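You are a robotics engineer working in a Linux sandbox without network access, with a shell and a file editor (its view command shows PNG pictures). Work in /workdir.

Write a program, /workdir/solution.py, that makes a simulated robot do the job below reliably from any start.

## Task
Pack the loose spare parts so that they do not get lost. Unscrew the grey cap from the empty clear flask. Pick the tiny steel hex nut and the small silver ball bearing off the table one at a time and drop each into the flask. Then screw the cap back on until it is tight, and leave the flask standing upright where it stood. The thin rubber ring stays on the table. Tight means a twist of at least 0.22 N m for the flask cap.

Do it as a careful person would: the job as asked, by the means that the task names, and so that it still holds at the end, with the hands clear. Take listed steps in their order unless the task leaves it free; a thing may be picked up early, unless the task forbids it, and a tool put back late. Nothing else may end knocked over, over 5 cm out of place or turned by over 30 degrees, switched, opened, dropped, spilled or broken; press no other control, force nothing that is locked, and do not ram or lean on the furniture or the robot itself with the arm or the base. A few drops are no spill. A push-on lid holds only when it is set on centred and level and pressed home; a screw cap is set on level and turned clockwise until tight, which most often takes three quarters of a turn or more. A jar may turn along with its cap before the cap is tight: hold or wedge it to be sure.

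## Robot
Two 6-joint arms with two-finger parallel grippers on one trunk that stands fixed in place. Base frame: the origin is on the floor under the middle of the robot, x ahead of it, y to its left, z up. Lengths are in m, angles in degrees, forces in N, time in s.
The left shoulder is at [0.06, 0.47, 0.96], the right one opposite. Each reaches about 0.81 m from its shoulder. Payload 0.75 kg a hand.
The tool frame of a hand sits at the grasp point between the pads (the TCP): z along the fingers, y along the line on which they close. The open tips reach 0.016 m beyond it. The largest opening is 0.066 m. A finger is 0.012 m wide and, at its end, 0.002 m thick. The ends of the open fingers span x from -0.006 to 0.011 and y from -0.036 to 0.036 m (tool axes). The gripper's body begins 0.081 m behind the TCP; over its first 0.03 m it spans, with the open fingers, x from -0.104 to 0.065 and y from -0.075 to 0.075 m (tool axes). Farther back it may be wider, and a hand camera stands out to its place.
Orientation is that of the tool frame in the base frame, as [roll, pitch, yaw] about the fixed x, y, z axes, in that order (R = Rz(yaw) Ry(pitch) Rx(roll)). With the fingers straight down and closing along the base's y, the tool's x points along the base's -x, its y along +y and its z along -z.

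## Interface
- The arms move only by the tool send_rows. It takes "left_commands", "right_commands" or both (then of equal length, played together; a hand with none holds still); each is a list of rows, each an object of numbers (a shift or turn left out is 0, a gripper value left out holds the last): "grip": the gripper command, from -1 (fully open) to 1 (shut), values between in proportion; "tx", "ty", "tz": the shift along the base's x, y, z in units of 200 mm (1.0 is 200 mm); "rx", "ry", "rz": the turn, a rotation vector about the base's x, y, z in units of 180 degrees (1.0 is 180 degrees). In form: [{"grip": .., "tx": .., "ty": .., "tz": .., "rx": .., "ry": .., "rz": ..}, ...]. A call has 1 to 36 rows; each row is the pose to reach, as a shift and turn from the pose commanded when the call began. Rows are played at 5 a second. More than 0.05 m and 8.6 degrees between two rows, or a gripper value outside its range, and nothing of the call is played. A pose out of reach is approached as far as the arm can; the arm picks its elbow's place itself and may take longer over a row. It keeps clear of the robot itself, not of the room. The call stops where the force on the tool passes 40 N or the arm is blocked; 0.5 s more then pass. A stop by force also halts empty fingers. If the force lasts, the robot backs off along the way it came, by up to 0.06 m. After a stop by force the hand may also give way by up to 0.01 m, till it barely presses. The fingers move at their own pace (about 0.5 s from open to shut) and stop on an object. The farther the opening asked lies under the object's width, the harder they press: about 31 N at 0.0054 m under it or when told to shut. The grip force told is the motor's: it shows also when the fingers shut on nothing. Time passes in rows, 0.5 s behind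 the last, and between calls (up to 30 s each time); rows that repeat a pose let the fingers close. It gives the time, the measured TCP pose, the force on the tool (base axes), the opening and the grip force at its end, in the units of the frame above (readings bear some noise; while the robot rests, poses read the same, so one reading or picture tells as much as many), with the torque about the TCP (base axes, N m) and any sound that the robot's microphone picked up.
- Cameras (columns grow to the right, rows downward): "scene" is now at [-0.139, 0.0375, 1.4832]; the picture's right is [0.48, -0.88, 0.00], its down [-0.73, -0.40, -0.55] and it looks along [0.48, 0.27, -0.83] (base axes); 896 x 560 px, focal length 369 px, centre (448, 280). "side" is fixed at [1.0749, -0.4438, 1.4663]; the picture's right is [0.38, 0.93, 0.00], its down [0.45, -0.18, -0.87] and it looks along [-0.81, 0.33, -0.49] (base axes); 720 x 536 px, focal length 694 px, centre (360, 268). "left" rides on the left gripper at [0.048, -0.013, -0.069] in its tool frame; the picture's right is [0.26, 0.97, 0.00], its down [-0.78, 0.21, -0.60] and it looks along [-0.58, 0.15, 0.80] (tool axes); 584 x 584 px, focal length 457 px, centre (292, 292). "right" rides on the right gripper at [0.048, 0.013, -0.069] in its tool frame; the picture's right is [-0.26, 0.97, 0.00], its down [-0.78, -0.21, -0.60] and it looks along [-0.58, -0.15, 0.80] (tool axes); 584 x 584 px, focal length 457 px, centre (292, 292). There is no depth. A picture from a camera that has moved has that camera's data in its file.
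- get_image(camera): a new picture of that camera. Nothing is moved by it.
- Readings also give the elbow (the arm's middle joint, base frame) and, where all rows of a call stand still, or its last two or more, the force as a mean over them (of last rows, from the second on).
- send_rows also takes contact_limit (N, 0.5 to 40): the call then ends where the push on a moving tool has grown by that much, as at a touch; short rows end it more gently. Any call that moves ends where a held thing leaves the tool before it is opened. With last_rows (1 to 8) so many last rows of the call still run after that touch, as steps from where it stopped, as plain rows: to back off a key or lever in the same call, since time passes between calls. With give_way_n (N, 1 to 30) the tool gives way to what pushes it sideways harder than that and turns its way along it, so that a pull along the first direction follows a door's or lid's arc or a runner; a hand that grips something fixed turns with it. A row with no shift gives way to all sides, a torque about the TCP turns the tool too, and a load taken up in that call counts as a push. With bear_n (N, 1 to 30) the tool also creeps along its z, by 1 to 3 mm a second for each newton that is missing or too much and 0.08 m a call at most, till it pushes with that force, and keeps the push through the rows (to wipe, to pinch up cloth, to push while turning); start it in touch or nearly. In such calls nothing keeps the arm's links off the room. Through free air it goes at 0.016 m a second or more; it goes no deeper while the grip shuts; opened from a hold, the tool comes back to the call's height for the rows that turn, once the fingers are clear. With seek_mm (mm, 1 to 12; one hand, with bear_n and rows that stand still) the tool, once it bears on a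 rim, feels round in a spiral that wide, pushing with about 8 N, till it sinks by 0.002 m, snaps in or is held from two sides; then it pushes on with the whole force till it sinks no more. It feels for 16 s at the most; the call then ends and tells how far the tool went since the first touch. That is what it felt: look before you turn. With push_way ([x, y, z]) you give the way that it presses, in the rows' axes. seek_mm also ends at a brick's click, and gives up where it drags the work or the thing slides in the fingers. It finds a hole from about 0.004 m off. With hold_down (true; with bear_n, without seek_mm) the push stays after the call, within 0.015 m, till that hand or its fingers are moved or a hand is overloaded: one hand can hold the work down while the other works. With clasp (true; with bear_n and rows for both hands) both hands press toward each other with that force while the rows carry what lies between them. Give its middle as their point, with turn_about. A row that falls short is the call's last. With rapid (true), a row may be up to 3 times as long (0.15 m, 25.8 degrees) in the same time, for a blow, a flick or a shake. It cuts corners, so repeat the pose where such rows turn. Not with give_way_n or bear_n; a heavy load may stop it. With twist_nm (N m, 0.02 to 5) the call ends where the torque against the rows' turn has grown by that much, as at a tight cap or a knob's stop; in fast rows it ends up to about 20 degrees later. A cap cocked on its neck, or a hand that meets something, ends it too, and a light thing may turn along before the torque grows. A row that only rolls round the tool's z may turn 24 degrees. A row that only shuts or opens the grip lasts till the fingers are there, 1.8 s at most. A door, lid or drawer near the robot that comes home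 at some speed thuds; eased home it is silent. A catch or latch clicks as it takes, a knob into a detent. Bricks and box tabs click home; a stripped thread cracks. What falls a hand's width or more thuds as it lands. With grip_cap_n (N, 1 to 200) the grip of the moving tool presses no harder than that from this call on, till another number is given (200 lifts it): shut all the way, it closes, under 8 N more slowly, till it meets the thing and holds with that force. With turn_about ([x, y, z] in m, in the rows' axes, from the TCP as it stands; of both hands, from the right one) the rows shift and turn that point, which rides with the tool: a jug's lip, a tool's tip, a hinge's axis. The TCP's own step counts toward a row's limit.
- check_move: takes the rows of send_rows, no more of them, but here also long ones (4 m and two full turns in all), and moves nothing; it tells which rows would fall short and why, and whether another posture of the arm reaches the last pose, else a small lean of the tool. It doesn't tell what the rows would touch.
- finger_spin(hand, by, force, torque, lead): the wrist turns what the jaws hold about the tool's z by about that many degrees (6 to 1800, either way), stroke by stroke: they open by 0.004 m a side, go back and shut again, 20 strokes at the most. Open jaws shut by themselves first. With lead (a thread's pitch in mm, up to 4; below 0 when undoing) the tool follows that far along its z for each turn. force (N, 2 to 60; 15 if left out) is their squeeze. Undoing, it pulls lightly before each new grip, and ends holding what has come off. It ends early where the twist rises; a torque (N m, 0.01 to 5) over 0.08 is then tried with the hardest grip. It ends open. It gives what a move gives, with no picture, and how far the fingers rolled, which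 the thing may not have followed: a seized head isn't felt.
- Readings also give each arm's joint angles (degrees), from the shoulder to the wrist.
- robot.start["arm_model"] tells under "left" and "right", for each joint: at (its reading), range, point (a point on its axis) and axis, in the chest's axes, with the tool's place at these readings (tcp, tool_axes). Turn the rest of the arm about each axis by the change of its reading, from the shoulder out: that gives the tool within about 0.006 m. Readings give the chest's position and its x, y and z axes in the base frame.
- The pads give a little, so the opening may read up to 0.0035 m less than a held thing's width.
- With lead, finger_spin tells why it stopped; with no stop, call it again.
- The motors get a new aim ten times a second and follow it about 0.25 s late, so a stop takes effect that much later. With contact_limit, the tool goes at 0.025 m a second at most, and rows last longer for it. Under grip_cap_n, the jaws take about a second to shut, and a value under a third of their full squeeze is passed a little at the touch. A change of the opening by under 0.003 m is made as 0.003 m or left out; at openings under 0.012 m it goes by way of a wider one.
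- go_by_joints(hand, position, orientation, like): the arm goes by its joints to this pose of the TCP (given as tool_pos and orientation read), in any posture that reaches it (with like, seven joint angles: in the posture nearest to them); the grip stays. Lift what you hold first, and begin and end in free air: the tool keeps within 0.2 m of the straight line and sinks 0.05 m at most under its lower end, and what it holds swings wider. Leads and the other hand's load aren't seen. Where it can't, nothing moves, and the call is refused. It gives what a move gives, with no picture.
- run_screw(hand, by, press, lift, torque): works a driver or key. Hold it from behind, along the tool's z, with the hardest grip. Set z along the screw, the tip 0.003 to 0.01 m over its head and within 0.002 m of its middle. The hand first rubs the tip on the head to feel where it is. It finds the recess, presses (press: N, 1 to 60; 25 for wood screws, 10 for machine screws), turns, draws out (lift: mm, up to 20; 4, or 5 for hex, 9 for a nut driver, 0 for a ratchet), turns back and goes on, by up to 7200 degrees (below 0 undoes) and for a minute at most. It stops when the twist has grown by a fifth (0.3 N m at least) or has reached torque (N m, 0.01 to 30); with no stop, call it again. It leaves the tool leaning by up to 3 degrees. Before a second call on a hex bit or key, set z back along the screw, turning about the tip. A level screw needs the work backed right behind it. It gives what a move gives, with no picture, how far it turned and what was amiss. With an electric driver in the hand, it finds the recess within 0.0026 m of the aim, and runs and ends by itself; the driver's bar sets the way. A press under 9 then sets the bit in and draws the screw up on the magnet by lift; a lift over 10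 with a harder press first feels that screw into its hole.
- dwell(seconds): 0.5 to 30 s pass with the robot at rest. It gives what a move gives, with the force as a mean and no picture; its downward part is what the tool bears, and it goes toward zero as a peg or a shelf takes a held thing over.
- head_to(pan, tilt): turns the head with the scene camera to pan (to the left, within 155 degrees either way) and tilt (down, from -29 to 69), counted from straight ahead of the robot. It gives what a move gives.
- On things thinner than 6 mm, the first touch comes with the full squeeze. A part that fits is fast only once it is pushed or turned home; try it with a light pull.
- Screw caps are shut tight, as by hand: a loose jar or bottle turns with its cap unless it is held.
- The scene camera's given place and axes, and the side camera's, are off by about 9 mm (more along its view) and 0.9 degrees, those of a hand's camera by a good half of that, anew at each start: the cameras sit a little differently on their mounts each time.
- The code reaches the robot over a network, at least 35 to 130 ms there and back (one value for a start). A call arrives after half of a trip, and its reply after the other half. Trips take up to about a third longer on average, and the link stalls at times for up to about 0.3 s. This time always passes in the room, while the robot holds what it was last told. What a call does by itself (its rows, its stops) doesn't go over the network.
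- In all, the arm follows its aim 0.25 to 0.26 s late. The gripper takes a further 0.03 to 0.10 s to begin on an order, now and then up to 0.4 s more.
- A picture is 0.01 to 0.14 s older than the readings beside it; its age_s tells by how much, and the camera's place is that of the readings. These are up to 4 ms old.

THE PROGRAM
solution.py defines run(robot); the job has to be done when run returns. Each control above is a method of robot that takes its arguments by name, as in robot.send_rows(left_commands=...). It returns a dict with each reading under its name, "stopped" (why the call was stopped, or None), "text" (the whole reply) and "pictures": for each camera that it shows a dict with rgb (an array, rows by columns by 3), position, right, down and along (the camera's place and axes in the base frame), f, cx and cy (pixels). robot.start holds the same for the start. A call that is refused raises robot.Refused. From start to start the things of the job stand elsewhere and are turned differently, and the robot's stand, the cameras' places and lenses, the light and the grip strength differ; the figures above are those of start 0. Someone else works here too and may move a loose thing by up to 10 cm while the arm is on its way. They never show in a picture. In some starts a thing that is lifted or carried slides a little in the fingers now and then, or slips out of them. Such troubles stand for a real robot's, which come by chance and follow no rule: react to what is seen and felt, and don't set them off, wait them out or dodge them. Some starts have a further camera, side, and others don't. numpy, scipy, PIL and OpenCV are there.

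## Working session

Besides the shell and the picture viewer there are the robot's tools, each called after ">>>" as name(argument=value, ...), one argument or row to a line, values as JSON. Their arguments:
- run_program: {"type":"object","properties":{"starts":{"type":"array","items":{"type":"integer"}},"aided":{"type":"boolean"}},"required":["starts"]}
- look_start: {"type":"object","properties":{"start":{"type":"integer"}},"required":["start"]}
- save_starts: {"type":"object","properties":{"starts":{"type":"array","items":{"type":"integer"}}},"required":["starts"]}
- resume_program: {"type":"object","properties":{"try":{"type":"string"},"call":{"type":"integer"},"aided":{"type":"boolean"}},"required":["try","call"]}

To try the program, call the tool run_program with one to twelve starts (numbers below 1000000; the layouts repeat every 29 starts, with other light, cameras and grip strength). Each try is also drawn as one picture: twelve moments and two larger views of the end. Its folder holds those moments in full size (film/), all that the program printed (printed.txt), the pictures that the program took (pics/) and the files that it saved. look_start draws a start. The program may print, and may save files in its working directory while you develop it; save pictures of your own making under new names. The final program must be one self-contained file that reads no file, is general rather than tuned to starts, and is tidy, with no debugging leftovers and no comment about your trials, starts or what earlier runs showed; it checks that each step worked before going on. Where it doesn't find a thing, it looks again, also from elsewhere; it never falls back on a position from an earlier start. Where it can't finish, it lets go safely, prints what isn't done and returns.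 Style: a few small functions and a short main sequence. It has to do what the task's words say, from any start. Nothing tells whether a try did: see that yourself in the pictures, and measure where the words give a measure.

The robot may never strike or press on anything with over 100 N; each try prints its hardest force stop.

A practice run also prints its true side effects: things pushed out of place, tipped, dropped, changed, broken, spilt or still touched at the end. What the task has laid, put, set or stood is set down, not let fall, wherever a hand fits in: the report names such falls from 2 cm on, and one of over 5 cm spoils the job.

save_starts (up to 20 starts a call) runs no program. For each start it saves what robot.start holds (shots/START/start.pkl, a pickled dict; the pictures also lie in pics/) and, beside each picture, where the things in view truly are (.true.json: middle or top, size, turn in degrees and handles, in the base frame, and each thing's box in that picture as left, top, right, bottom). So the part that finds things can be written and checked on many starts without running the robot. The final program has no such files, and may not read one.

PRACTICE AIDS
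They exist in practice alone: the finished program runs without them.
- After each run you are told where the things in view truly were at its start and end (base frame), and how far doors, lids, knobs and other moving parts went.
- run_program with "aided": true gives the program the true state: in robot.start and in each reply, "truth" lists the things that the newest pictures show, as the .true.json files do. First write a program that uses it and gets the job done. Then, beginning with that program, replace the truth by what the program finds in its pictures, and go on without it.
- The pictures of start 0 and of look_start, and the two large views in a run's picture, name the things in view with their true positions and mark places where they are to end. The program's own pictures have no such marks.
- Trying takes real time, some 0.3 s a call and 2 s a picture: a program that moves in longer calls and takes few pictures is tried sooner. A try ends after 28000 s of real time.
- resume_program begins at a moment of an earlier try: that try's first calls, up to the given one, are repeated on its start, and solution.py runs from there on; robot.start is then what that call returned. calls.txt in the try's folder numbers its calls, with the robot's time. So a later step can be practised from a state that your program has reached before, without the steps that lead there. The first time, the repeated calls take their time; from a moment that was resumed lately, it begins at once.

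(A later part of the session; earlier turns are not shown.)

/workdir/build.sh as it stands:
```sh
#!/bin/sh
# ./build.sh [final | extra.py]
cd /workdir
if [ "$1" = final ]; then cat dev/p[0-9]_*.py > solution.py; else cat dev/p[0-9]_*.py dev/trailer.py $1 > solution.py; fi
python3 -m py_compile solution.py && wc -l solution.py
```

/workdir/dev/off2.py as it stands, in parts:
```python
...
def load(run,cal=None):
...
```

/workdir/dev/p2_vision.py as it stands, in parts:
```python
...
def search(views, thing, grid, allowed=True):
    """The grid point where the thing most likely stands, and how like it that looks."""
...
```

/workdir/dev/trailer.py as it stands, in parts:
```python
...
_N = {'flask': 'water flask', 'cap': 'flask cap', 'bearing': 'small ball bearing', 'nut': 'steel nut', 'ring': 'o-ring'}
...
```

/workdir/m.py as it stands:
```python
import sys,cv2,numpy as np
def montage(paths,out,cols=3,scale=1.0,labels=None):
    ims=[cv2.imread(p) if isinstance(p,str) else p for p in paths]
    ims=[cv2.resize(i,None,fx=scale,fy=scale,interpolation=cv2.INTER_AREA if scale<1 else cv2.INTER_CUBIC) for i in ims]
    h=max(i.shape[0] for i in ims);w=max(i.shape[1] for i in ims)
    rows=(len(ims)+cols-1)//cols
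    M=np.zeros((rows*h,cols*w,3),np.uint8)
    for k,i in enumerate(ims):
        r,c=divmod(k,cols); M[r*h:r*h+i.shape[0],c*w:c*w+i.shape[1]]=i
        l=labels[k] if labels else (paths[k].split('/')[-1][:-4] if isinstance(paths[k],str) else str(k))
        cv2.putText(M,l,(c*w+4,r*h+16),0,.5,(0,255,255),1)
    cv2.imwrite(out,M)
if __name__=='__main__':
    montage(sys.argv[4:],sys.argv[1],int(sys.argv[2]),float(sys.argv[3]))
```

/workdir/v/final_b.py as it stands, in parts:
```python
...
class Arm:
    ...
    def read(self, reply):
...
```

View /workdir/held.png

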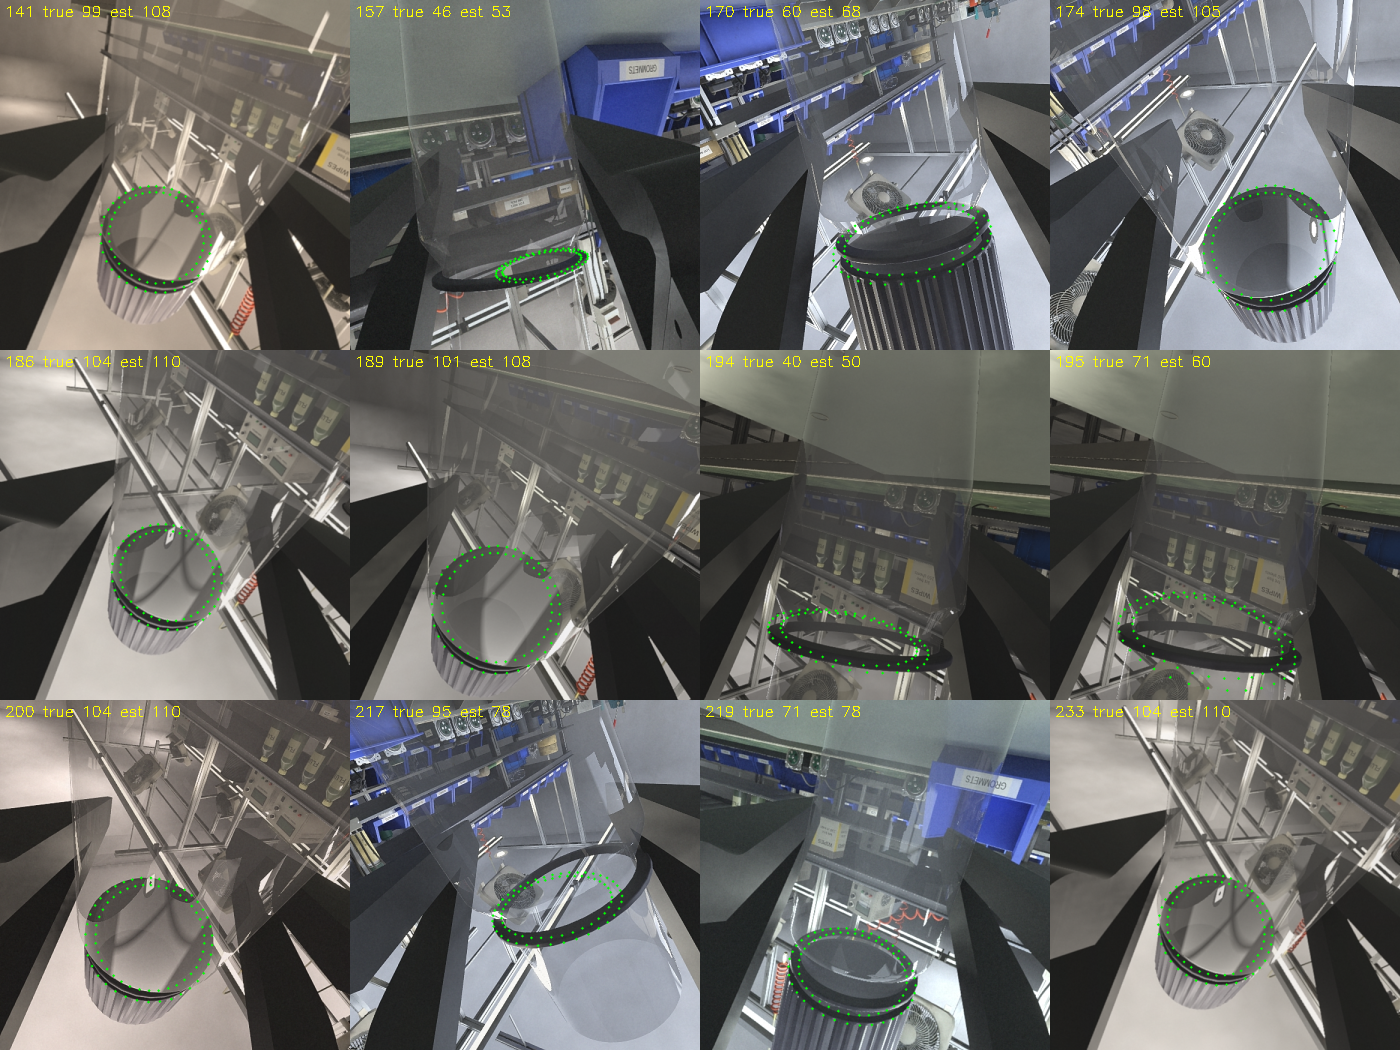

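```bash
cd /workdir && python3 - <<'E'
import glob,re,numpy as np
R=[]
for f in sorted(glob.glob('runs/052_start*/log.txt')):
    L=[l for l in open(f).read().split('\n')]
    for i,l in enumerate(L):
        if 'stand True' in l:
            g=lambda s:[np.array(x.split(),float) for x in re.findall(r'\[(.*?)\]',s)]
            a,b=g(L[i-2]),g(L[i-1]); nxt=L[i+2]; c=g(nxt)
            R.append('%5.1f dz %4.1f Fz %5.1f > %5.1f | %s dz %5.1f'%(-b[0][2]+(b[1][2]-a[1][2])*1e3,(b[1][2]-a[1][2])*1e3,a[2][2],b[2][2],nxt.split()[1],(c[-2][2]-b[1][2])*1e3))
for i in range(0,len(R),2): print('   ||   '.join(R[i:i+2]))
E
```

```text
 15.3 dz  5.4 Fz  14.8 > -13.3 | line dz  14.2   ||    20.3 dz -0.1 Fz  15.5 > -12.7 | line dz  12.7
 14.4 dz  0.7 Fz  16.2 > -13.9 | grip dz   1.8   ||    20.2 dz  5.1 Fz  18.0 > -13.5 | line dz  12.6
 17.0 dz  5.0 Fz  12.9 > -12.2 | line dz  14.0   ||     3.9 dz  0.2 Fz  11.8 > -10.4 | grip dz  -0.5
 27.2 dz  0.4 Fz  18.5 >  -9.9 | line dz   5.9   ||    11.4 dz  0.5 Fz  15.2 > -10.0 | line dz   7.9
 22.6 dz  0.3 Fz  12.6 > -12.7 | line dz  10.7   ||     8.5 dz  0.3 Fz  10.3 > -12.8 | line dz  13.9
  9.0 dz  1.2 Fz  10.7 > -12.8 | grip dz   3.0   ||    16.2 dz  3.8 Fz  12.0 > -12.4 | line dz  15.1
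 42.2 dz -0.5 Fz  33.1 >  -4.3 | grip dz  -2.2   ||    15.1 dz  0.5 Fz  18.0 > -15.0 | line dz  12.7
 19.7 dz  0.1 Fz  13.4 > -13.6 | line dz  11.8   ||    23.3 dz  0.7 Fz  26.1 > -14.2 | grip dz  -0.1
 25.8 dz  3.7 Fz  26.3 > -14.4 | grip dz   1.8   ||    22.3 dz -0.5 Fz  14.9 > -10.8 | line dz   8.2
 16.7 dz  2.7 Fz  17.1 > -14.2 | grip dz   0.4   ||    12.4 dz  0.0 Fz  12.5 > -13.7 | line dz  16.2
 17.0 dz  4.2 Fz  12.0 > -12.7 | line dz  16.4   ||    12.4 dz  0.2 Fz  15.0 > -11.5 | grip dz   0.4
 21.1 dz  0.4 Fz  16.8 > -12.4 | line dz   8.7   ||    19.8 dz -0.8 Fz  16.5 > -10.0 | line dz   8.0
 32.6 dz -0.1 Fz  25.8 > -11.5 | line dz   6.5   ||    30.5 dz  0.4 Fz  17.2 > -10.1 | line dz   4.0
 18.4 dz  4.0 Fz  12.0 > -11.6 | line dz  13.4   ||    17.5 dz  0.1 Fz  11.7 > -11.5 | line dz   9.9
 25.0 dz -0.1 Fz  13.8 > -12.1 | line dz   7.5   ||    17.9 dz  2.6 Fz  12.4 > -13.0 | line dz  14.2
 26.8 dz -0.3 Fz  16.0 >  -9.8 | line dz   7.2
```

```bash
cd /workdir && ./build.sh final && cp solution.py v/final_c.py && diff v/final_b.py solution.py; python3 -m pyflakes solution.py 2>&1 | head -3; awk 'length>130' solution.py | wc -l
```

```text
1018 solution.py
418a419,435
> def collar(view):
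>     """The lean that levels the held flask, and its foot in the tool's frame, from its dark collar as seen from below."""
>     light = np.log(cv2.GaussianBlur(np.float32(view.grey), (0, 0), 1.2) + 10)
>     middles = np.float32(np.mgrid[-60:-10, -1:2, -32:16].reshape(3, -1).T / 1000)
>     angles, camera, fits = np.linspace(0, 2 * np.pi, 40, endpoint=False), [np.float32(part) for part in view.mount()], []
>     for lean in np.radians(np.arange(50, 111, 2.5)):
>         axes, score = turn([0, np.pi - lean, 0]), 0
>         circle = np.float32(np.c_[np.cos(angles), np.sin(angles), 0 * angles] @ axes)
>         for radius, weight in zip(FLASK.rings, (-1, 2)):
>             within, beyond = (cv2.remap(light, np.float32(view.project(middles[:, None] + circle * r, camera)), None,
>                                         cv2.INTER_LINEAR, borderMode=cv2.BORDER_REPLICATE)
>                               for r in (radius - 0.0004, radius + 0.0004))
>             score += weight * np.tanh(4 * (beyond - within)).mean(axis=1)
>         fits.append((score.max(), lean, middles[score.argmax()] - axes[2] * FLASK.level))
>     return max(fits, key=lambda fit: fit[0])[1:]
> 
> 
739,747d755
< def set_down(arm, p, rot, **limits):
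<     """Lowers the hand a little past the pose in which its load stands on the table. Tells how far over that it ends."""
<     for _ in range(2):
<         if arm.pose()[0][2] > p[2] + 0.002:
<             arm.line(p - UP * 0.003, rot, step=0.004, **limits)
<     check_hold(arm)
<     return arm.pose()[0][2] - p[2]
< 
< 
753c761,791
<     set_down(arm, *arm.pose(pose_for(arm, spot, arm.point, lean, yaw)), contact_limit=20)
---
>     p, rot = arm.pose(pose_for(arm, spot, arm.point, lean, yaw))
>     for _ in range(2):   # friction may end the first go early
>         if arm.pose()[0][2] > p[2] + 0.002:
>             arm.line(p - UP * 0.003, rot, step=0.004, contact_limit=20)
>     check_hold(arm)
> 
> 
> def stand(holder, spot):
>     """Moves the flask low over the table onto the spot. Tells if it met the table early, as after a slide in the fingers."""
>     p, rot = holder.pose(pose_for(holder, spot + UP * GRASPS[FLASK].height, holder.point, holder.lean, 0))
>     shift(holder, UP * 0.016, step=0.005)
>     holder.line(p + UP * 0.016, rot)
>     holder.line(p - UP * 0.003, rot, step=0.004)
>     if holder.pose()[0][2] > p[2] + 0.002:
>         shift(holder, -UP * 0.005)
>     check_hold(holder)
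>     early = holder.pose()[0][2] - p[2]
>     if early > 0.003:
>         shift(holder, UP * early)   # takes the pressure off
>     return early > 0.003
> 
> 
> def set_upright(bench, holder, spot):
>     """Turns the hand till the flask, which may have swung in the fingers, stands upright on the spot."""
>     for _ in range(3):
>         lean, foot = collar(bench.rig.look(holder))
>         if abs(lean - holder.lean) < 0.09:
>             return
>         holder.point = foot + turn([0, np.pi - lean, 0])[2] * GRASPS[FLASK].height
>         holder.lean = np.clip(lean, *np.radians([55, 95]))
>         stand(holder, spot)
757,758c795,796
<     """Carries the flask low over the table and stands it on the place."""
<     spot, grasp = np.r_[place[:2], bench.spot(FLASK)[2]], GRASPS[FLASK]
---
>     """Stands the flask on the place, and takes it anew if it has slid on the way."""
>     spot = np.r_[place[:2], bench.spot(FLASK)[2]]
760,763c798,800
<         p, rot = holder.pose(pose_for(holder, spot + UP * grasp.height, holder.point, SIDEWAYS, 0))
<         shift(holder, UP * 0.016, step=0.005)
<         holder.line(p + UP * 0.016, rot)
<         slid = set_down(holder, p, rot)
---
>         slid = stand(holder, spot)
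>         if slid:
>             set_upright(bench, holder, spot)
766,767c803
<         if slid > 0.006:
<             shift(holder, UP * 1.5 * slid)   # takes the pressure off before the fingers open
---
>         if slid:
python3.13: No module named pyflakes
0
```

>>> run_program(
  starts=[8700,8701,8702,8703,8704,8705,8706,8707,8708,8709,8710,8711],
)

```text
start 8700: the program ran to its end; ended at 364 s after 195 calls; force stops 0; side effects: none; picture: runs/053_start8700/film.png
truly, at the start (base frame, m): water flask middle [0.466, 0.112, 0.887], turned -174.0 degrees; small ball bearing middle [0.399, 0.247, 0.804], turned -53.0 degrees; steel nut middle [0.592, 0.061, 0.802], turned 111.0 degrees; flask cap middle [0.466, 0.112, 0.959], turned -174.0 degrees
truly, at the end (base frame, m): water flask middle [0.463, 0.107, 0.887], turned -174.0 degrees; small ball bearing middle [0.46, 0.102, 0.811], turned 143.0 degrees; steel nut middle [0.455, 0.119, 0.806], turned -106.0 degrees; flask cap middle [0.463, 0.107, 0.96], turned -118.0 degrees
The job is done.

start 8701: the program ran to its end; ended at 352 s after 189 calls; force stops 0; side effects: none; picture: runs/053_start8701/film.png
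truly, at the start (base frame, m): water flask middle [0.361, -0.082, 0.887], turned -31.0 degrees; small ball bearing middle [0.439, 0.104, 0.804], turned -131.0 degrees; steel nut middle [0.474, -0.184, 0.802], turned -97.0 degrees; flask cap middle [0.361, -0.082, 0.959], turned -31.0 degrees; o-ring middle [0.525, -0.3, 0.801], turned -90.0 degrees
truly, at the end (base frame, m): water flask middle [0.36, -0.078, 0.887], turned -30.0 degrees; small ball bearing middle [0.355, -0.076, 0.81], turned -142.0 degrees; steel nut middle [0.368, -0.09, 0.806], turned -87.0 degrees; flask cap middle [0.36, -0.078, 0.96], turned 25.0 degrees
The job is done.

start 8702: the program ran to its end; ended at 2138 s after 1249 calls; force stops 0; side effects: water flask tipped; ledge nut on the floor; water flask was pushed out of place; water flask was dropped, not set down; picture: runs/053_start8702/film.png
truly, at the start (base frame, m): water flask middle [0.486, 0.02, 0.887], turned -140.0 degrees; small ball bearing middle [0.422, 0.181, 0.804], turned -90.0 degrees; steel nut middle [0.616, -0.118, 0.802], turned 68.0 degrees; flask cap middle [0.486, 0.02, 0.959], turned -140.0 degrees
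truly, at the end (base frame, m): water flask middle [0.107, 1.247, 0.024], turned -160.0 degrees; small ball bearing middle [0.422, 0.181, 0.804], turned -90.0 degrees; steel nut middle [0.785, 0.683, 0.002], turned 19.0 degrees; flask cap middle [0.445, -0.246, 0.818], turned -22.0 degrees
the nut slipped out of the fingers
the nut is not seen in the flask; looking again
the nut slipped out of the fingers
the nut is not seen in the flask; looking again
the nut is not seen in the flask; looking again
the nut was not found; looking again
the nut was not found; looking again
the nut was not found; looking again
the flask was not found; looking again
the flask was not found; looking again
the flask was not found; looking again
the flask was not found; looking again
the flask was not found; looking again
the flask was not found; looking again
the flask was not found; looking again
the flask was not found; looking again
the flask was not found; looking again
the flask was not found; looking again
the flask was not found; looking again
the flask was not found; looking again
the flask was not found; looking again
the flask was not found; looking again
the flask was not found; looking again
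the flask was not found; looking again
the flask was not found; looking again
the flask was not found; looking again
Not done: pack the nut, pack the bearing, screw the cap on tight, stand the flask at its place

start 8703: the program ran to its end; ended at 536 s after 291 calls; force stops 0; side effects: none; picture: runs/053_start8703/film.png
truly, at the start (base frame, m): water flask middle [0.305, 0.009, 0.887], turned 33.0 degrees; small ball bearing middle [0.321, 0.111, 0.804], turned -81.0 degrees; steel nut middle [0.419, -0.213, 0.802], turned 40.0 degrees; flask cap middle [0.305, 0.009, 0.959], turned 33.0 degrees; o-ring middle [0.486, -0.25, 0.801], turned -90.0 degrees
truly, at the end (base frame, m): water flask middle [0.3, 0.019, 0.887], turned 38.0 degrees; small ball bearing middle [0.294, 0.018, 0.808], turned 51.0 degrees; steel nut middle [0.313, 0.024, 0.81], turned -162.0 degrees
the nut slipped out of the fingers
the nut is not seen in the flask; looking again
The job is done.

start 8704: the program ran to its end; ended at 1543 s after 947 calls; force stops 0; side effects: water flask tipped; water flask was pushed out of place; picture: runs/053_start8704/film.png
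truly, at the start (base frame, m): water flask middle [0.263, 0.017, 0.887], turned 155.0 degrees; small ball bearing middle [0.278, 0.235, 0.804], turned 87.0 degrees; steel nut middle [0.35, -0.153, 0.802], turned -85.0 degrees; flask cap middle [0.263, 0.017, 0.959], turned 155.0 degrees; o-ring middle [0.53, -0.167, 0.801], turned -90.0 degrees
truly, at the end (base frame, m): water flask middle [0.311, 0.17, 0.823], turned 166.0 degrees; small ball bearing middle [0.297, 0.11, 0.812], turned 73.0 degrees; steel nut middle [0.288, 0.055, 0.802], turned 35.0 degrees; flask cap middle [0.426, 0.19, 0.818], turned -22.0 degrees
the bearing is not seen in the flask; looking again
the flask was not found; looking again
the flask was not found; looking again
the flask was not found; looking again
the flask was not found; looking again
the flask was not found; looking again
the flask was not found; looking again
the flask was not found; looking again
the flask was not found; looking again
the flask was not found; looking again
the flask was not found; looking again
the flask was not found; looking again
the flask was not found; looking again
the flask was not found; looking again
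the flask was not found; looking again
the flask was not found; looking again
the flask was not found; looking again
the flask was not found; looking again
Not done: pack the bearing, screw the cap on tight, stand the flask at its place

start 8705: the program ran to its end; ended at 379 s after 196 calls; force stops 0; side effects: none; picture: runs/053_start8705/film.png
truly, at the start (base frame, m): water flask middle [0.604, -0.107, 0.887], turned -172.0 degrees; small ball bearing middle [0.512, 0.113, 0.804], turned -37.0 degrees; steel nut middle [0.659, -0.201, 0.802], turned 126.0 degrees; flask cap middle [0.604, -0.107, 0.959], turned -172.0 degrees
truly, at the end (base frame, m): water flask middle [0.587, -0.119, 0.887], turned -161.0 degrees; small ball bearing middle [0.584, -0.114, 0.81], turned -34.0 degrees; steel nut middle [0.598, -0.129, 0.808], turned 39.0 degrees
The job is done.

start 8706: the program ran to its end; ended at 377 s after 196 calls; force stops 0; side effects: none; picture: runs/053_start8706/film.png
truly, at the start (base frame, m): water flask middle [0.421, 0.093, 0.887], turned 176.0 degrees; small ball bearing middle [0.456, 0.207, 0.804], turned 90.0 degrees; steel nut middle [0.511, -0.067, 0.802], turned -60.0 degrees; flask cap middle [0.421, 0.093, 0.959], turned 176.0 degrees
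truly, at the end (base frame, m): water flask middle [0.419, 0.09, 0.887], turned 174.0 degrees; small ball bearing middle [0.415, 0.085, 0.808], turned -124.0 degrees; steel nut middle [0.434, 0.093, 0.809], turned -66.0 degrees; flask cap middle [0.419, 0.09, 0.96], turned -150.0 degrees
The job is done.

start 8707: the program ran to its end; ended at 362 s after 192 calls; force stops 0; side effects: none; picture: runs/053_start8707/film.png
truly, at the start (base frame, m): water flask middle [0.488, -0.111, 0.887], turned -176.0 degrees; small ball bearing middle [0.343, 0.007, 0.804], turned 14.0 degrees; steel nut middle [0.55, -0.207, 0.802], turned -137.0 degrees; flask cap middle [0.488, -0.111, 0.959], turned -176.0 degrees
truly, at the end (base frame, m): water flask middle [0.489, -0.11, 0.887], turned -177.0 degrees; small ball bearing middle [0.486, -0.114, 0.812], turned 14.0 degrees
The job is done.

start 8708: the program ran to its end; ended at 441 s after 231 calls; force stops 0; side effects: none; picture: runs/053_start8708/film.png
truly, at the start (base frame, m): water flask middle [0.352, 0.183, 0.887], turned 172.0 degrees; small ball bearing middle [0.472, 0.201, 0.804], turned 32.0 degrees; steel nut middle [0.497, -0.048, 0.802], turned -154.0 degrees; flask cap middle [0.352, 0.183, 0.959], turned 172.0 degrees
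truly, at the end (base frame, m): water flask middle [0.351, 0.182, 0.887], turned 170.0 degrees; small ball bearing middle [0.347, 0.185, 0.812], turned -135.0 degrees; steel nut middle [0.343, 0.178, 0.806], turned -76.0 degrees; flask cap middle [0.351, 0.182, 0.96], turned -164.0 degrees
The job is done.

start 8709: the program ran to its end; ended at 456 s after 246 calls; force stops 0; side effects: none; picture: runs/053_start8709/film.png
truly, at the start (base frame, m): water flask middle [0.287, 0.209, 0.887], turned 4.0 degrees; small ball bearing middle [0.37, 0.299, 0.804], turned -10.0 degrees; steel nut middle [0.458, -0.042, 0.802], turned -35.0 degrees; flask cap middle [0.287, 0.209, 0.959], turned 4.0 degrees
truly, at the end (base frame, m): water flask middle [0.285, 0.21, 0.887], turned 7.0 degrees; small ball bearing middle [0.281, 0.211, 0.811], turned -46.0 degrees; steel nut middle [0.295, 0.199, 0.807], turned -102.0 degrees; flask cap middle [0.285, 0.21, 0.96], turned 49.0 degrees
truly, parts that move: second belt advance button slides from 0 (shut) to 5 (open) mm: -0 at the start, -0 to -0 on the way, -0 at the end; second fan switch turns from -9 (shut) to 9 (open) degrees: -9 at the start, -9 to -9 on the way, -9 at the end
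the bearing is not where it was; looking again
The job is done.

start 8710: the program ran to its end; ended at 533 s after 268 calls; force stops 0; side effects: none; picture: runs/053_start8710/film.png
truly, at the start (base frame, m): water flask middle [0.31, -0.063, 0.887], turned -122.0 degrees; small ball bearing middle [0.349, 0.003, 0.804], turned 69.0 degrees; steel nut middle [0.401, -0.087, 0.802], turned 178.0 degrees; flask cap middle [0.31, -0.063, 0.959], turned -122.0 degrees; o-ring middle [0.486, -0.3, 0.801], turned -90.0 degrees
truly, at the end (base frame, m): water flask middle [0.31, -0.06, 0.887], turned -121.0 degrees; small ball bearing middle [0.305, -0.059, 0.811], turned -37.0 degrees; steel nut middle [0.309, -0.075, 0.807], turned 162.0 degrees; flask cap middle [0.31, -0.06, 0.96], turned -63.0 degrees
the nut is not where it was; looking again
The job is done.

start 8711: the program ran to its end; ended at 473 s after 241 calls; force stops 0; side effects: none; picture: runs/053_start8711/film.png
truly, at the start (base frame, m): water flask middle [0.525, -0.066, 0.887], turned 142.0 degrees; small ball bearing middle [0.554, 0.082, 0.804], turned 49.0 degrees; steel nut middle [0.572, -0.169, 0.802], turned 156.0 degrees; flask cap middle [0.525, -0.066, 0.959], turned 142.0 degrees
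truly, at the end (base frame, m): water flask middle [0.521, -0.062, 0.887], turned 141.0 degrees; small ball bearing middle [0.523, -0.067, 0.818], turned 132.0 degrees; steel nut middle [0.53, -0.056, 0.806], turned -13.0 degrees
the nut is not where it was; looking again
The job is done.
```

```bash
cd /workdir; for s in 8702 8704; do ls runs/053_start$s; ls runs/053_start$s/pics | sed -n 20,130p | tr '\n' ' '; echo; done; grep -n get_image runs/053_start8704/calls.txt | sed -n 20,70p | cut -d: -f2 | cut -d' ' -f1,2 | tr '\n' ';'
```

```text
calls.txt
film
film.png
pics
printed.txt
solution.py
020_left.png 023_left.json 023_left.png 025_left.json 025_left.png 028_left.json 028_left.png 030_left.json 030_left.png 032_left.json 032_left.png 036_right.json 036_right.png 039_right.json 039_right.png 041_right.json 041_right.png 044_right.json 044_right.png 046_right.json 046_right.png 049_right.json 049_right.png 051_right.json 051_right.png 054_right.json 054_right.png 056_right.json 056_right.png 058_right.json 058_right.png 063_left.json 063_left.png 065_left.json 065_left.png 080_right.json 080_right.png 083_right.json 083_right.png 1000_right.json 1000_right.png 1002_right.json 1002_right.png 1004_right.json 1004_right.png 1006_right.json 1006_right.png 1008_right.json 1008_right.png 1015_scene.json 1015_scene.png 1017_left.json 1017_left.png 1019_left.json 1019_left.png 1021_left.json 1021_left.png 1023_left.json 1023_left.png 1025_left.json 1025_left.png 1027_left.json 1027_left.png 1029_left.json 1029_left.png 1031_left.json 1031_left.png 1033_left.json 1033_left.png 1035_left.json 1035_left.png 1038_right.json 1038_right.png 1040_right.json 1040_right.png 1042_right.json 1042_right.png 1044_right.json 1044_right.png 1046_right.json 1046_right.png 1048_right.json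 1048_right.png 1050_right.json 1050_right.png 1052_right.json 1052_right.png 1054_right.json 1054_right.png 1056_right.json 1056_right.png 1063_scene.json 1063_scene.png 1065_left.json 1065_left.png 1067_left.json 1067_left.png 1069_left.json 1069_left.png 1071_left.json 1071_left.png 1073_left.json 1073_left.png 1075_left.json 1075_left.png 1077_left.json 1077_left.png 1079_left.json 1079_left.png 1081_left.json 1081_left.png 
calls.txt
film
film.png
pics
printed.txt
solution.py
020_left.png 023_left.json 023_left.png 025_left.json 025_left.png 028_left.json 028_left.png 030_left.json 030_left.png 032_left.json 032_left.png 036_right.json 036_right.png 038_right.json 038_right.png 041_right.json 041_right.png 044_right.json 044_right.png 046_right.json 046_right.png 049_right.json 049_right.png 051_right.json 051_right.png 054_right.json 054_right.png 056_right.json 056_right.png 058_right.json 058_right.png 063_right.json 063_right.png 065_right.json 065_right.png 078_left.json 078_left.png 080_left.json 080_left.png 108_scene.json 108_scene.png 110_right.json 110_right.png 112_right.json 112_right.png 122_right.json 122_right.png 124_right.json 124_right.png 130_scene.json 130_scene.png 131_scene.json 131_scene.png 133_left.json 133_left.png 135_left.json 135_left.png 144_left.json 144_left.png 146_left.json 146_left.png 154_scene.json 154_scene.png 160_scene.json 160_scene.png 162_left.json 162_left.png 164_left.json 164_left.png 166_left.json 166_left.png 168_left.json 168_left.png 171_left.json 171_left.png 173_left.json 173_left.png 175_left.json 175_left.png 177_left.json 177_left.png 179_left.json 179_left.png 181_left.json 181_left.png 185_right.json 185_right.png 187_right.json 187_right.png 189_right.json 189_right.png 191_right.json 191_right.png 193_right.json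 193_right.png 195_right.json 195_right.png 198_right.json 198_right.png 200_right.json 200_right.png 202_right.json 202_right.png 204_right.json 204_right.png 212_scene.json 212_scene.png 214_left.json 214_left.png 216_left.json 216_left.png 
45 64.9;47 66.9;50 95.0;52 97.3;62 118.8;64 121.0;86 176.6;88 181.8;90 184.8;98 199.1;100 201.1;105 211.6;106 211.7;108 216.5;110 219.7;118 233.1;120 235.0;127 246.0;133 255.1;135 257.7;137 260.3;139 264.4;141 266.4;143 270.1;145 272.1;147 274.9;149 277.3;151 279.6;153 281.6;156 286.0;158 288.8;160 292.9;162 294.9;164 298.5;166 300.6;168 303.4;170 305.8;172 308.1;174 310.1;181 331.7;183 334.1;185 336.8;187 340.8;189 342.8;191 346.4;193 348.5;195 351.3;197 353.7;199 356.1;201 358.1;204 362.5;
```

```bash
cd /workdir && P=runs/053_start8704/pics; python3 m.py chk.png 4 0.6 $P/133_left.png $P/135_left.png $P/144_left.png $P/146_left.png $P/131_scene.png $P/154_scene.png; ls runs/053_start8702/pics/*.png | xargs -n1 basename | sort -n | sed -n 22,200p | grep -n scene | head -14 | tr '\n' ' '; sed -n 104,130p runs/053_start8704/calls.txt | tr '\n' ';'
```

```text
9:110_scene.png 12:126_scene.png 13:132_scene.png 34:179_scene.png 36:194_scene.png 37:200_scene.png 58:246_scene.png 63:270_scene.png 64:276_scene.png 85:327_scene.png 106:377_scene.png 127:427_scene.png 148:477_scene.png 169:526_scene.png 104 211.6 s send_rows;105 211.6 s get_image;106 211.7 s get_image;107 216.5 s send_rows;108 216.5 s get_image;109 219.6 s send_rows;110 219.7 s get_image;111 220.8 s send_rows;112 222.5 s send_rows;113 224.1 s send_rows;114 226.1 s send_rows;115 227.6 s send_rows;116 229.4 s send_rows;117 233.0 s send_rows;118 233.1 s get_image;119 235.0 s send_rows;120 235.0 s get_image;121 236.7 s send_rows;122 237.5 s send_rows;123 238.2 s send_rows;124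 240.0 s send_rows;125 241.8 s send_rows;126 245.9 s send_rows;127 246.0 s get_image;128 247.6 s send_rows;129 250.0 s send_rows;130 251.5 s send_rows;
```

View /workdir/chk.png

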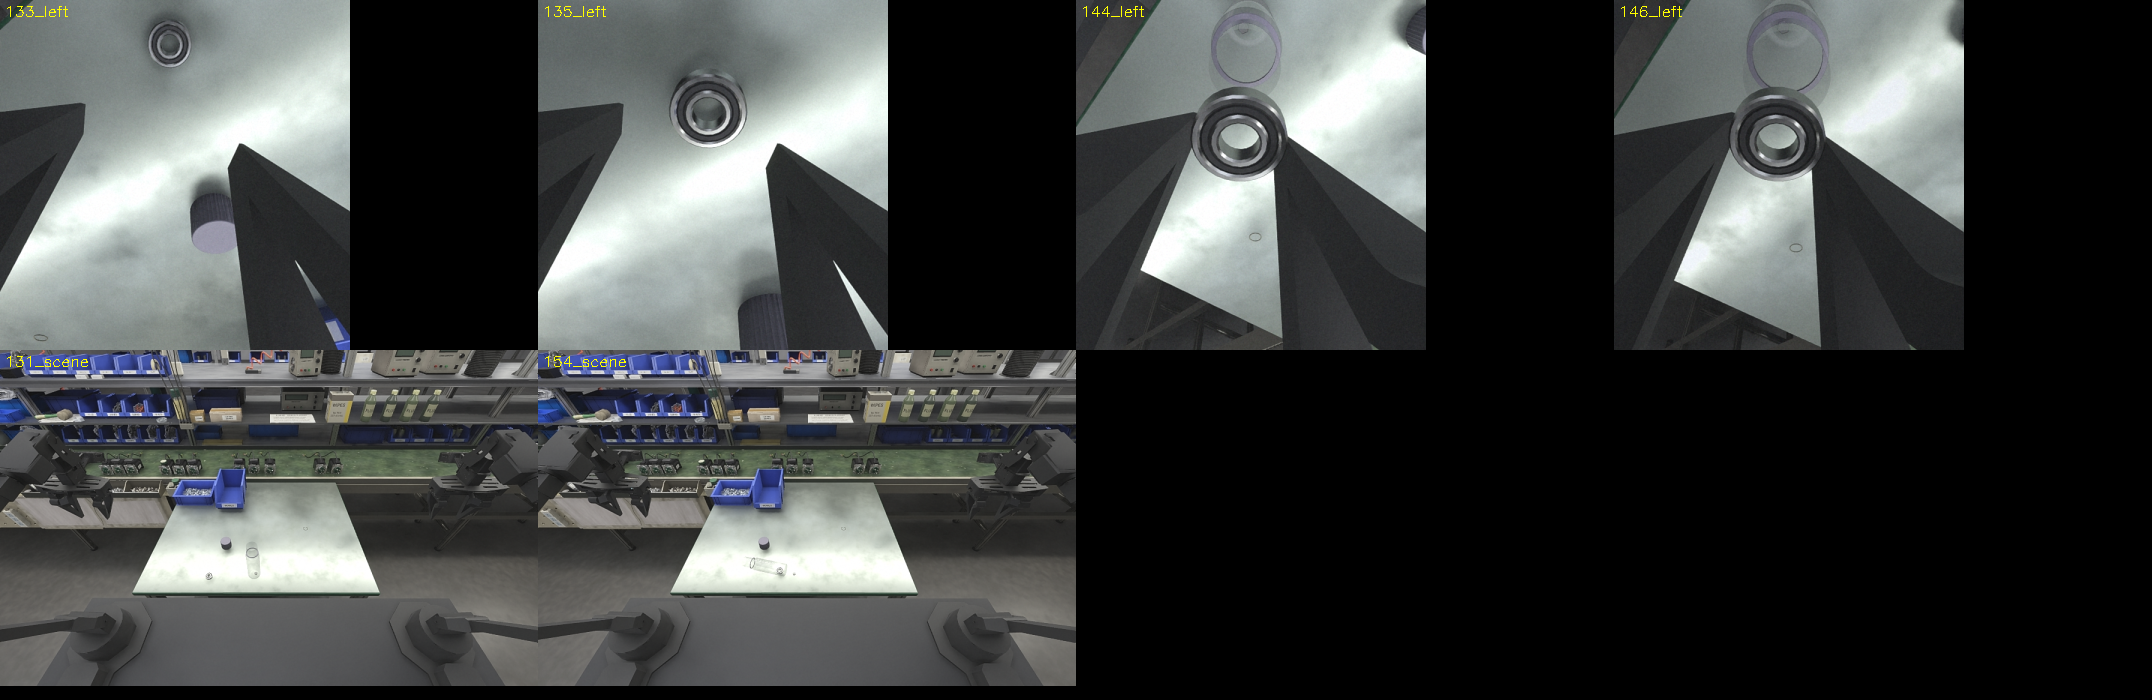

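```bash
cd /workdir && cat > dev/x4.py <<'E'

def _MAIN(robot):
    s = robot.start
    print({k: s[k] for k in s if k in ('time', 'stopped') or k.endswith(('tool_pos', 'grip_width', 'orientation'))}, [l for l in s.get('text', '').split('\n') if 'heard' in l])
    o = robot.get_image(camera='scene'); robot.get_image(camera='left'); robot.get_image(camera='right')
    for t in o.get('truth', []):
        if t['name'] in _N.values(): print(t['name'], t['centre'], t['foot_top_z'], 'tilt', t['tilt'])
E
./build.sh dev/x4.py; P=runs/053_start8702/pics; ls $P/*.png | xargs -n1 basename | sort -n | sed -n 26,86p | grep -v -E "^(13[3-9]|1[4-6].|17[0-7]|20[1-9]|2[1-3].|24[0-4])" | tr '\n' ' '; grep get_image runs/053_start8702/calls.txt | sed -n 26,86p | cut -d' ' -f1 | tr '\n' ' '
```

```text
1100 solution.py
063_left.png 065_left.png 080_right.png 083_right.png 110_scene.png 112_right.png 114_right.png 126_scene.png 132_scene.png 179_scene.png 181_right.png 194_scene.png 200_scene.png 246_scene.png 248_left.png 250_left.png 261_left.png 263_left.png 270_scene.png 276_scene.png 278_left.png 88 90 92 102 108 110 112 114 116 118 120 122 124 126 128 131 133 135 137 139 141 143 145 147 149 151 153 165 171 173 175 177 179 181 183 185 187 189 191 194 196 198 200 202 204 206 208 210 212 214 216 218 228 230 237 243 245 247 249 251 253 
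```

>>> resume_program(
  try="runs/053_start8704",
  call=123,
  aided=true,
)

```text
start 8704: the program ran to its end; ended at 238 s after 3 calls; force stops 0; side effects: small bearing is still touched; picture: runs/054_start8704/film.png
truly, at the start (base frame, m): water flask middle [0.263, 0.017, 0.887], turned 155.0 degrees; small ball bearing middle [0.278, 0.235, 0.804], turned 87.0 degrees; steel nut middle [0.35, -0.153, 0.802], turned -85.0 degrees; flask cap middle [0.263, 0.017, 0.959], turned 155.0 degrees; o-ring middle [0.53, -0.167, 0.801], turned -90.0 degrees
truly, at the end (base frame, m): water flask middle [0.289, 0.062, 0.887], turned 163.0 degrees; small ball bearing middle [0.289, 0.061, 0.982], turned 63.0 degrees; steel nut middle [0.289, 0.056, 0.806], turned 33.0 degrees; flask cap middle [0.426, 0.19, 0.818], turned -22.0 degrees; o-ring middle [0.53, -0.167, 0.801], turned -90.0 degrees
{'stopped': None, 'time': 238.2, 'left_tool_pos': [0.2879, 0.0555, 0.9957], 'left_orientation': [-175.9, 0.0, 120.8], 'left_grip_width': 0.0264, 'right_tool_pos': [0.27, -0.4682, 1.1388], 'right_orientation': [-179.9, 0.6, 179.6], 'right_grip_width': 0.0659} []
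water flask [0.289, 0.062, 0.887] [0.8, 0.974] tilt 0
small ball bearing [0.289, 0.061, 0.982] [0.978, 0.986] tilt 0
steel nut [0.289, 0.056, 0.806] [0.804, 0.809] tilt 0
flask cap [0.426, 0.19, 0.818] [0.8, 0.836] tilt 0
o-ring [0.53, -0.167, 0.801] [0.8, 0.802] tilt 0
```

>>> resume_program(
  try="runs/053_start8704",
  call=124,
  aided=true,
)

```text
start 8704: the program ran to its end; ended at 240 s after 3 calls; force stops 0; side effects: water flask tipped; water flask was pushed out of place; picture: runs/055_start8704/film.png
truly, at the start (base frame, m): water flask middle [0.263, 0.017, 0.887], turned 155.0 degrees; small ball bearing middle [0.278, 0.235, 0.804], turned 87.0 degrees; steel nut middle [0.35, -0.153, 0.802], turned -85.0 degrees; flask cap middle [0.263, 0.017, 0.959], turned 155.0 degrees; o-ring middle [0.53, -0.167, 0.801], turned -90.0 degrees
truly, at the end (base frame, m): water flask middle [0.312, 0.17, 0.823], turned 166.0 degrees; small ball bearing middle [0.297, 0.11, 0.812], turned 73.0 degrees; steel nut middle [0.288, 0.055, 0.802], turned 35.0 degrees; flask cap middle [0.426, 0.19, 0.818], turned -22.0 degrees; o-ring middle [0.53, -0.167, 0.801], turned -90.0 degrees
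{'stopped': None, 'time': 240.0, 'left_tool_pos': [0.288, 0.055, 0.9962], 'left_orientation': [-175.9, 0.1, 120.8], 'left_grip_width': 0.0475, 'right_tool_pos': [0.2699, -0.4681, 1.1389], 'right_orientation': [-179.9, 0.6, 179.6], 'right_grip_width': 0.0659} ['heard: thud']
water flask [0.311, 0.17, 0.823] [0.793, 0.854] tilt 90
small ball bearing [0.297, 0.11, 0.812] [0.808, 0.817] tilt 3
steel nut [0.288, 0.055, 0.802] [0.8, 0.805] tilt 0
flask cap [0.426, 0.19, 0.818] [0.8, 0.836] tilt 0
o-ring [0.53, -0.167, 0.801] [0.8, 0.802] tilt 0
```

```bash
cd /workdir && P=runs/053_start8702/pics; python3 m.py chk.png 4 0.5 $P/248_left.png $P/250_left.png $P/261_left.png $P/263_left.png $P/246_scene.png $P/270_scene.png; sed -n 205,232p runs/053_start8702/calls.txt | tr '\n' ';'
```

```text
205 384.5 s send_rows;206 384.6 s get_image;207 387.0 s send_rows;208 387.1 s get_image;209 389.3 s send_rows;210 389.4 s get_image;211 391.5 s send_rows;212 391.6 s get_image;213 393.6 s send_rows;214 405.4 s get_image;215 411.6 s send_rows;216 411.8 s get_image;217 414.6 s send_rows;218 414.7 s get_image;219 415.7 s send_rows;220 416.5 s send_rows;221 417.3 s send_rows;222 419.2 s send_rows;223 421.0 s send_rows;224 422.6 s send_rows;225 424.4 s send_rows;226 426.2 s send_rows;227 431.0 s send_rows;228 431.1 s get_image;229 433.1 s send_rows;230 433.2 s get_image;231 435.4 s send_rows;232 436.2 s send_rows;
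```

View /workdir/chk.png

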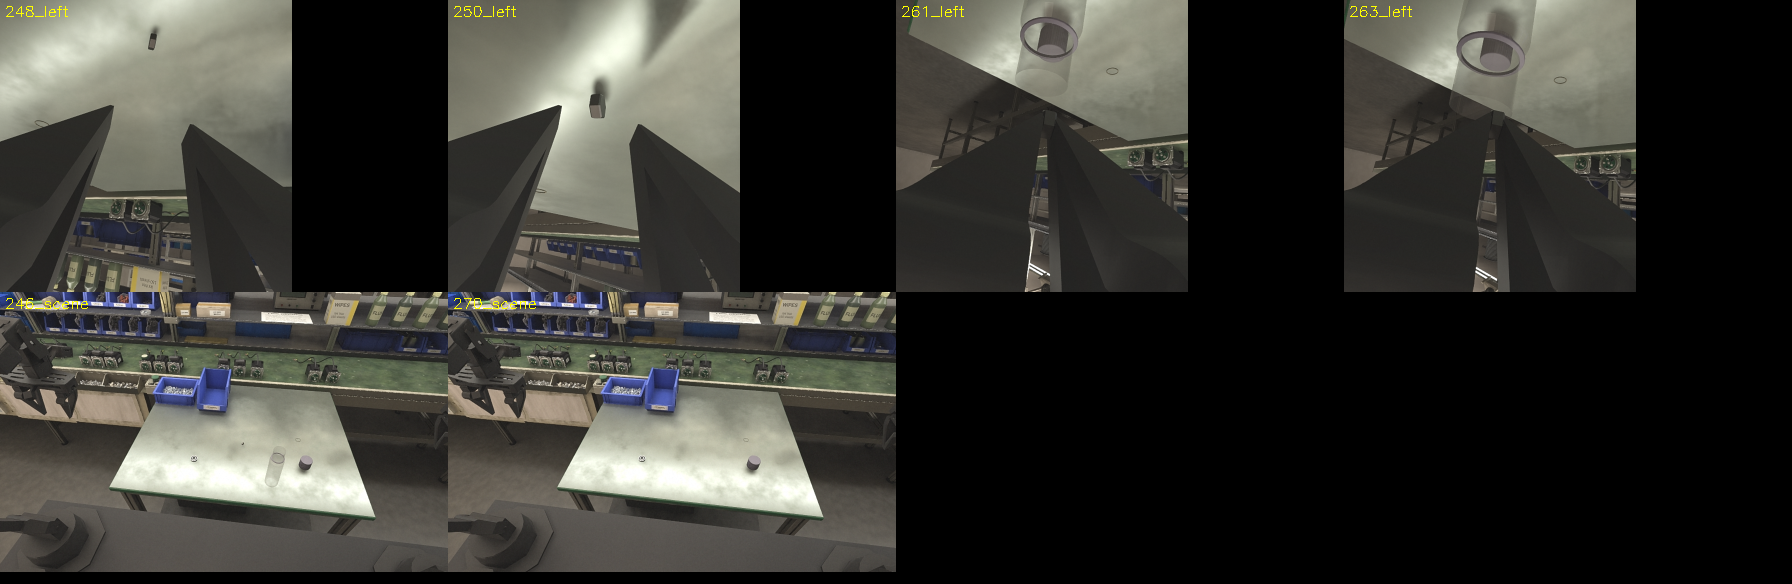

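```bash
cd /workdir && sed -n 231,238p runs/053_start8702/calls.txt | tr '\n' ';'
```

```text
231 435.4 s send_rows;232 436.2 s send_rows;233 437.1 s send_rows;234 439.1 s send_rows;235 441.1 s send_rows;236 446.4 s send_rows;237 446.5 s get_image;238 448.1 s send_rows;
```

>>> resume_program(
  try="runs/053_start8702",
  call=233,
  aided=true,
)

```text
start 8702: the program ran to its end; ended at 438 s after 3 calls; force stops 0; side effects: water flask was pushed out of place; ledge nut is still touched; ledge nut does not stay where it was left; picture: runs/056_start8702/film.png
truly, at the start (base frame, m): water flask middle [0.486, 0.02, 0.887], turned -140.0 degrees; small ball bearing middle [0.422, 0.181, 0.804], turned -90.0 degrees; steel nut middle [0.616, -0.118, 0.802], turned 68.0 degrees; flask cap middle [0.486, 0.02, 0.959], turned -140.0 degrees
truly, at the end (base frame, m): water flask middle [0.355, -0.116, 0.887], turned -157.0 degrees; small ball bearing middle [0.422, 0.181, 0.804], turned -90.0 degrees; steel nut middle [0.356, -0.121, 0.974], turned 117.0 degrees; flask cap middle [0.445, -0.246, 0.818], turned -22.0 degrees; o-ring middle [0.58, -0.236, 0.801], turned -90.0 degrees
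{'stopped': None, 'time': 437.1, 'left_tool_pos': [0.3543, -0.1148, 0.9977], 'left_orientation': [-174.8, 41.5, 121.2], 'left_grip_width': 0.0038, 'right_tool_pos': [0.2769, -0.4683, 1.1361], 'right_orientation': [179.8, 0.7, 179.8], 'right_grip_width': 0.0661} []
water flask [0.355, -0.116, 0.887] [0.8, 0.974] tilt 0
small ball bearing [0.422, 0.181, 0.804] [0.8, 0.808] tilt 0
steel nut [0.356, -0.121, 0.974] [0.968, 0.981] tilt 90
flask cap [0.445, -0.246, 0.818] [0.8, 0.836] tilt 0
o-ring [0.58, -0.236, 0.801] [0.8, 0.802] tilt 0
```

>>> resume_program(
  try="runs/053_start8702",
  call=234,
  aided=true,
)

```text
start 8702: the program ran to its end; ended at 440 s after 3 calls; force stops 0; side effects: water flask was pushed out of place; water flask is still touched; picture: runs/057_start8702/film.png
truly, at the start (base frame, m): water flask middle [0.486, 0.02, 0.887], turned -140.0 degrees; small ball bearing middle [0.422, 0.181, 0.804], turned -90.0 degrees; steel nut middle [0.616, -0.118, 0.802], turned 68.0 degrees; flask cap middle [0.486, 0.02, 0.959], turned -140.0 degrees
truly, at the end (base frame, m): water flask middle [0.355, -0.117, 0.887], turned -157.0 degrees; small ball bearing middle [0.422, 0.181, 0.804], turned -90.0 degrees; flask cap middle [0.445, -0.246, 0.818], turned -22.0 degrees; o-ring middle [0.58, -0.236, 0.801], turned -90.0 degrees
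{'stopped': None, 'time': 439.1, 'left_tool_pos': [0.3539, -0.1136, 0.998], 'left_orientation': [-174.7, 41.1, 121.3], 'left_grip_width': 0.0262, 'right_tool_pos': [0.2769, -0.4684, 1.1363], 'right_orientation': [179.8, 0.7, 179.8], 'right_grip_width': 0.0661} ['heard: thud']
water flask [0.355, -0.117, 0.887] [0.8, 0.974] tilt 0
small ball bearing [0.422, 0.181, 0.804] [0.8, 0.808] tilt 0
steel nut [0.359, -0.127, 0.809] [0.801, 0.817] tilt 90
flask cap [0.445, -0.246, 0.818] [0.8, 0.836] tilt 0
o-ring [0.58, -0.236, 0.801] [0.8, 0.802] tilt 0
```

```bash
cd /workdir && cat > dev/t42.py <<'E'
import glob,pickle,re,numpy as np
np.set_printoptions(precision=1,suppress=True,linewidth=200)
R=[];H=[]
for f in sorted(glob.glob('runs/0[123]*_start*/log.pkl')):
    try: L=pickle.load(open(f,'rb'))
    except Exception: continue
    T={}; seen=False; last=None
    for n,k,o in L:
        now={t['name']:t for t in o.get('truth',[])}; T.update(now)
        if 'steel nut' in now and 'water flask' in T and 'small ball bearing' in T:
            nu,fl,be=(np.array(T[x]['centre']) for x in('steel nut','water flask','small ball bearing'))
            if not seen and nu[2]<.82 and np.hypot(*(nu-fl)[:2])<.024 and np.hypot(*(be-fl)[:2])>.04:
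                seen=True; R.append((np.hypot(*(nu-fl)[:2])*1e3,T['steel nut']['tilt'],(nu[2]-.8)*1e3))
R=np.array(R); print(len(R)); print(np.histogram(R[:,0],[0,2,4,6,8,10,12,14,16,20])); print('flat',(R[:,1]<20).mean(), np.histogram(R[R[:,1]<20,0],[0,2,4,6,8,10,12,14,16,20])[0], 'z',np.percentile(R[:,2],[0,5,50,100]))
E
python3 dev/t42.py
python3 - <<'E'
import glob,re,numpy as np
np.set_printoptions(precision=1,suppress=True,linewidth=200)
Z={'nut':[],'bearing':[]}
for f in sorted(glob.glob('/workdir/runs/0[23]*_start*/log.txt')):
    L=open(f).read().split('\n'); part=None; zs={}
    for i,l in enumerate(L):
        if '==pack' in l: part=l.split()[2]; zs={}
        m=re.search(r'pin . (\w+) .*\] ([\d.]+) off \[(.*?)\]',l)
        if m and part: zs[m.group(1)]=float(m.group(3).split()[2])
        if 'plan '+str(part) in l and part not in zs: zs['lean']=float(re.search(r'\[ *([\d.-]+)',l).group(1))
        if '==withdraw' in l and part in zs and 'flask' in zs: Z[part].append((zs['flask'],zs[part],zs['flask']-zs[part],zs.get('lean',-1))); part=None
for k,v in Z.items():
    v=np.array(v); print(k,len(v),'flask z err',np.percentile(v[:,0],[0,5,50,95,100]),'part z err',np.percentile(v[:,1],[0,5,50,95,100]),'diff',np.percentile(v[:,2],[0,5,50,95,100])); print(v[np.argsort(v[:,2])[:5]].tolist())
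E
```

```text
88
(array([16, 13, 13,  7, 11, 11, 14,  3,  0]), array([ 0,  2,  4,  6,  8, 10, 12, 14, 16, 20]))
flat 0.5681818181818182 [16  9  6  4  6  3  6  0  0] z [6. 6. 6. 9.]
nut 49 flask z err [-7.8 -6.3 -2.7  0.1  1.2] part z err [-4.7 -3.5 -0.6  3.5  5.6] diff [-10.   -7.6  -1.7  -0.2   4.6]
[[-4.4, 5.6, -10.0, 0.0], [-5.0, 3.5, -8.5, 30.0], [-6.2, 2.0, -8.2, 20.0], [-1.2, 5.4, -6.6000000000000005, 40.0], [-7.8, -1.8, -6.0, 0.0]]
bearing 100 flask z err [-7.  -5.8 -3.3 -0.9  1.2] part z err [-5.5 -4.3 -1.5  1.   1.5] diff [-4.  -3.4 -1.7  0.2  3.4]
[[-4.9, -0.9, -4.0, 0.0], [-7.0, -3.4, -3.6, 10.0], [-4.9, -1.4, -3.5000000000000004, 0.0], [-2.8, 0.6, -3.4, 0.0], [-5.3, -1.9, -3.4, 0.0]]
```

```bash
cd /workdir && echo 0 > cnt && cat > dev/x9.py <<'E'

def _MAIN(robot):
    k = int(open('/workdir/cnt').read()); open('/workdir/cnt', 'w').write(str(k + 1))
    V = [(0, 0, 0), (0, 0, 3), (0, 0, 6), (0, 0, 9), (0, 0, 12), (0, 0, 15), (0, 0, 7.5), (0, 0, 10.5)]
    d = np.array(V[k % len(V)]) / 200
    if d.any(): robot.send_rows(left_commands=[dict(tx=d[0], ty=d[1], tz=d[2])] * 3)
    T = {t['name']: t for t in robot.get_image(camera='scene')['truth']}; b0 = T['small ball bearing']['centre']
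    robot.send_rows(left_commands=[dict(grip=1 - 2 * 0.048 / 0.066)] + [{}] * 5)
    robot.get_image(camera='scene'); robot.get_image(camera='left')
    open('/workdir/drops.txt', 'a').write('%d %s from %s flask %s tilt %s nut %s bearing %s\n' % (k, V[k % len(V)], b0, _T['water flask']['centre'], _T['water flask']['tilt'], _T['steel nut']['centre'], _T['small ball bearing']['centre']))
E
./build.sh dev/x9.py; rm -f drops.txt
```

```text
1103 solution.py
```

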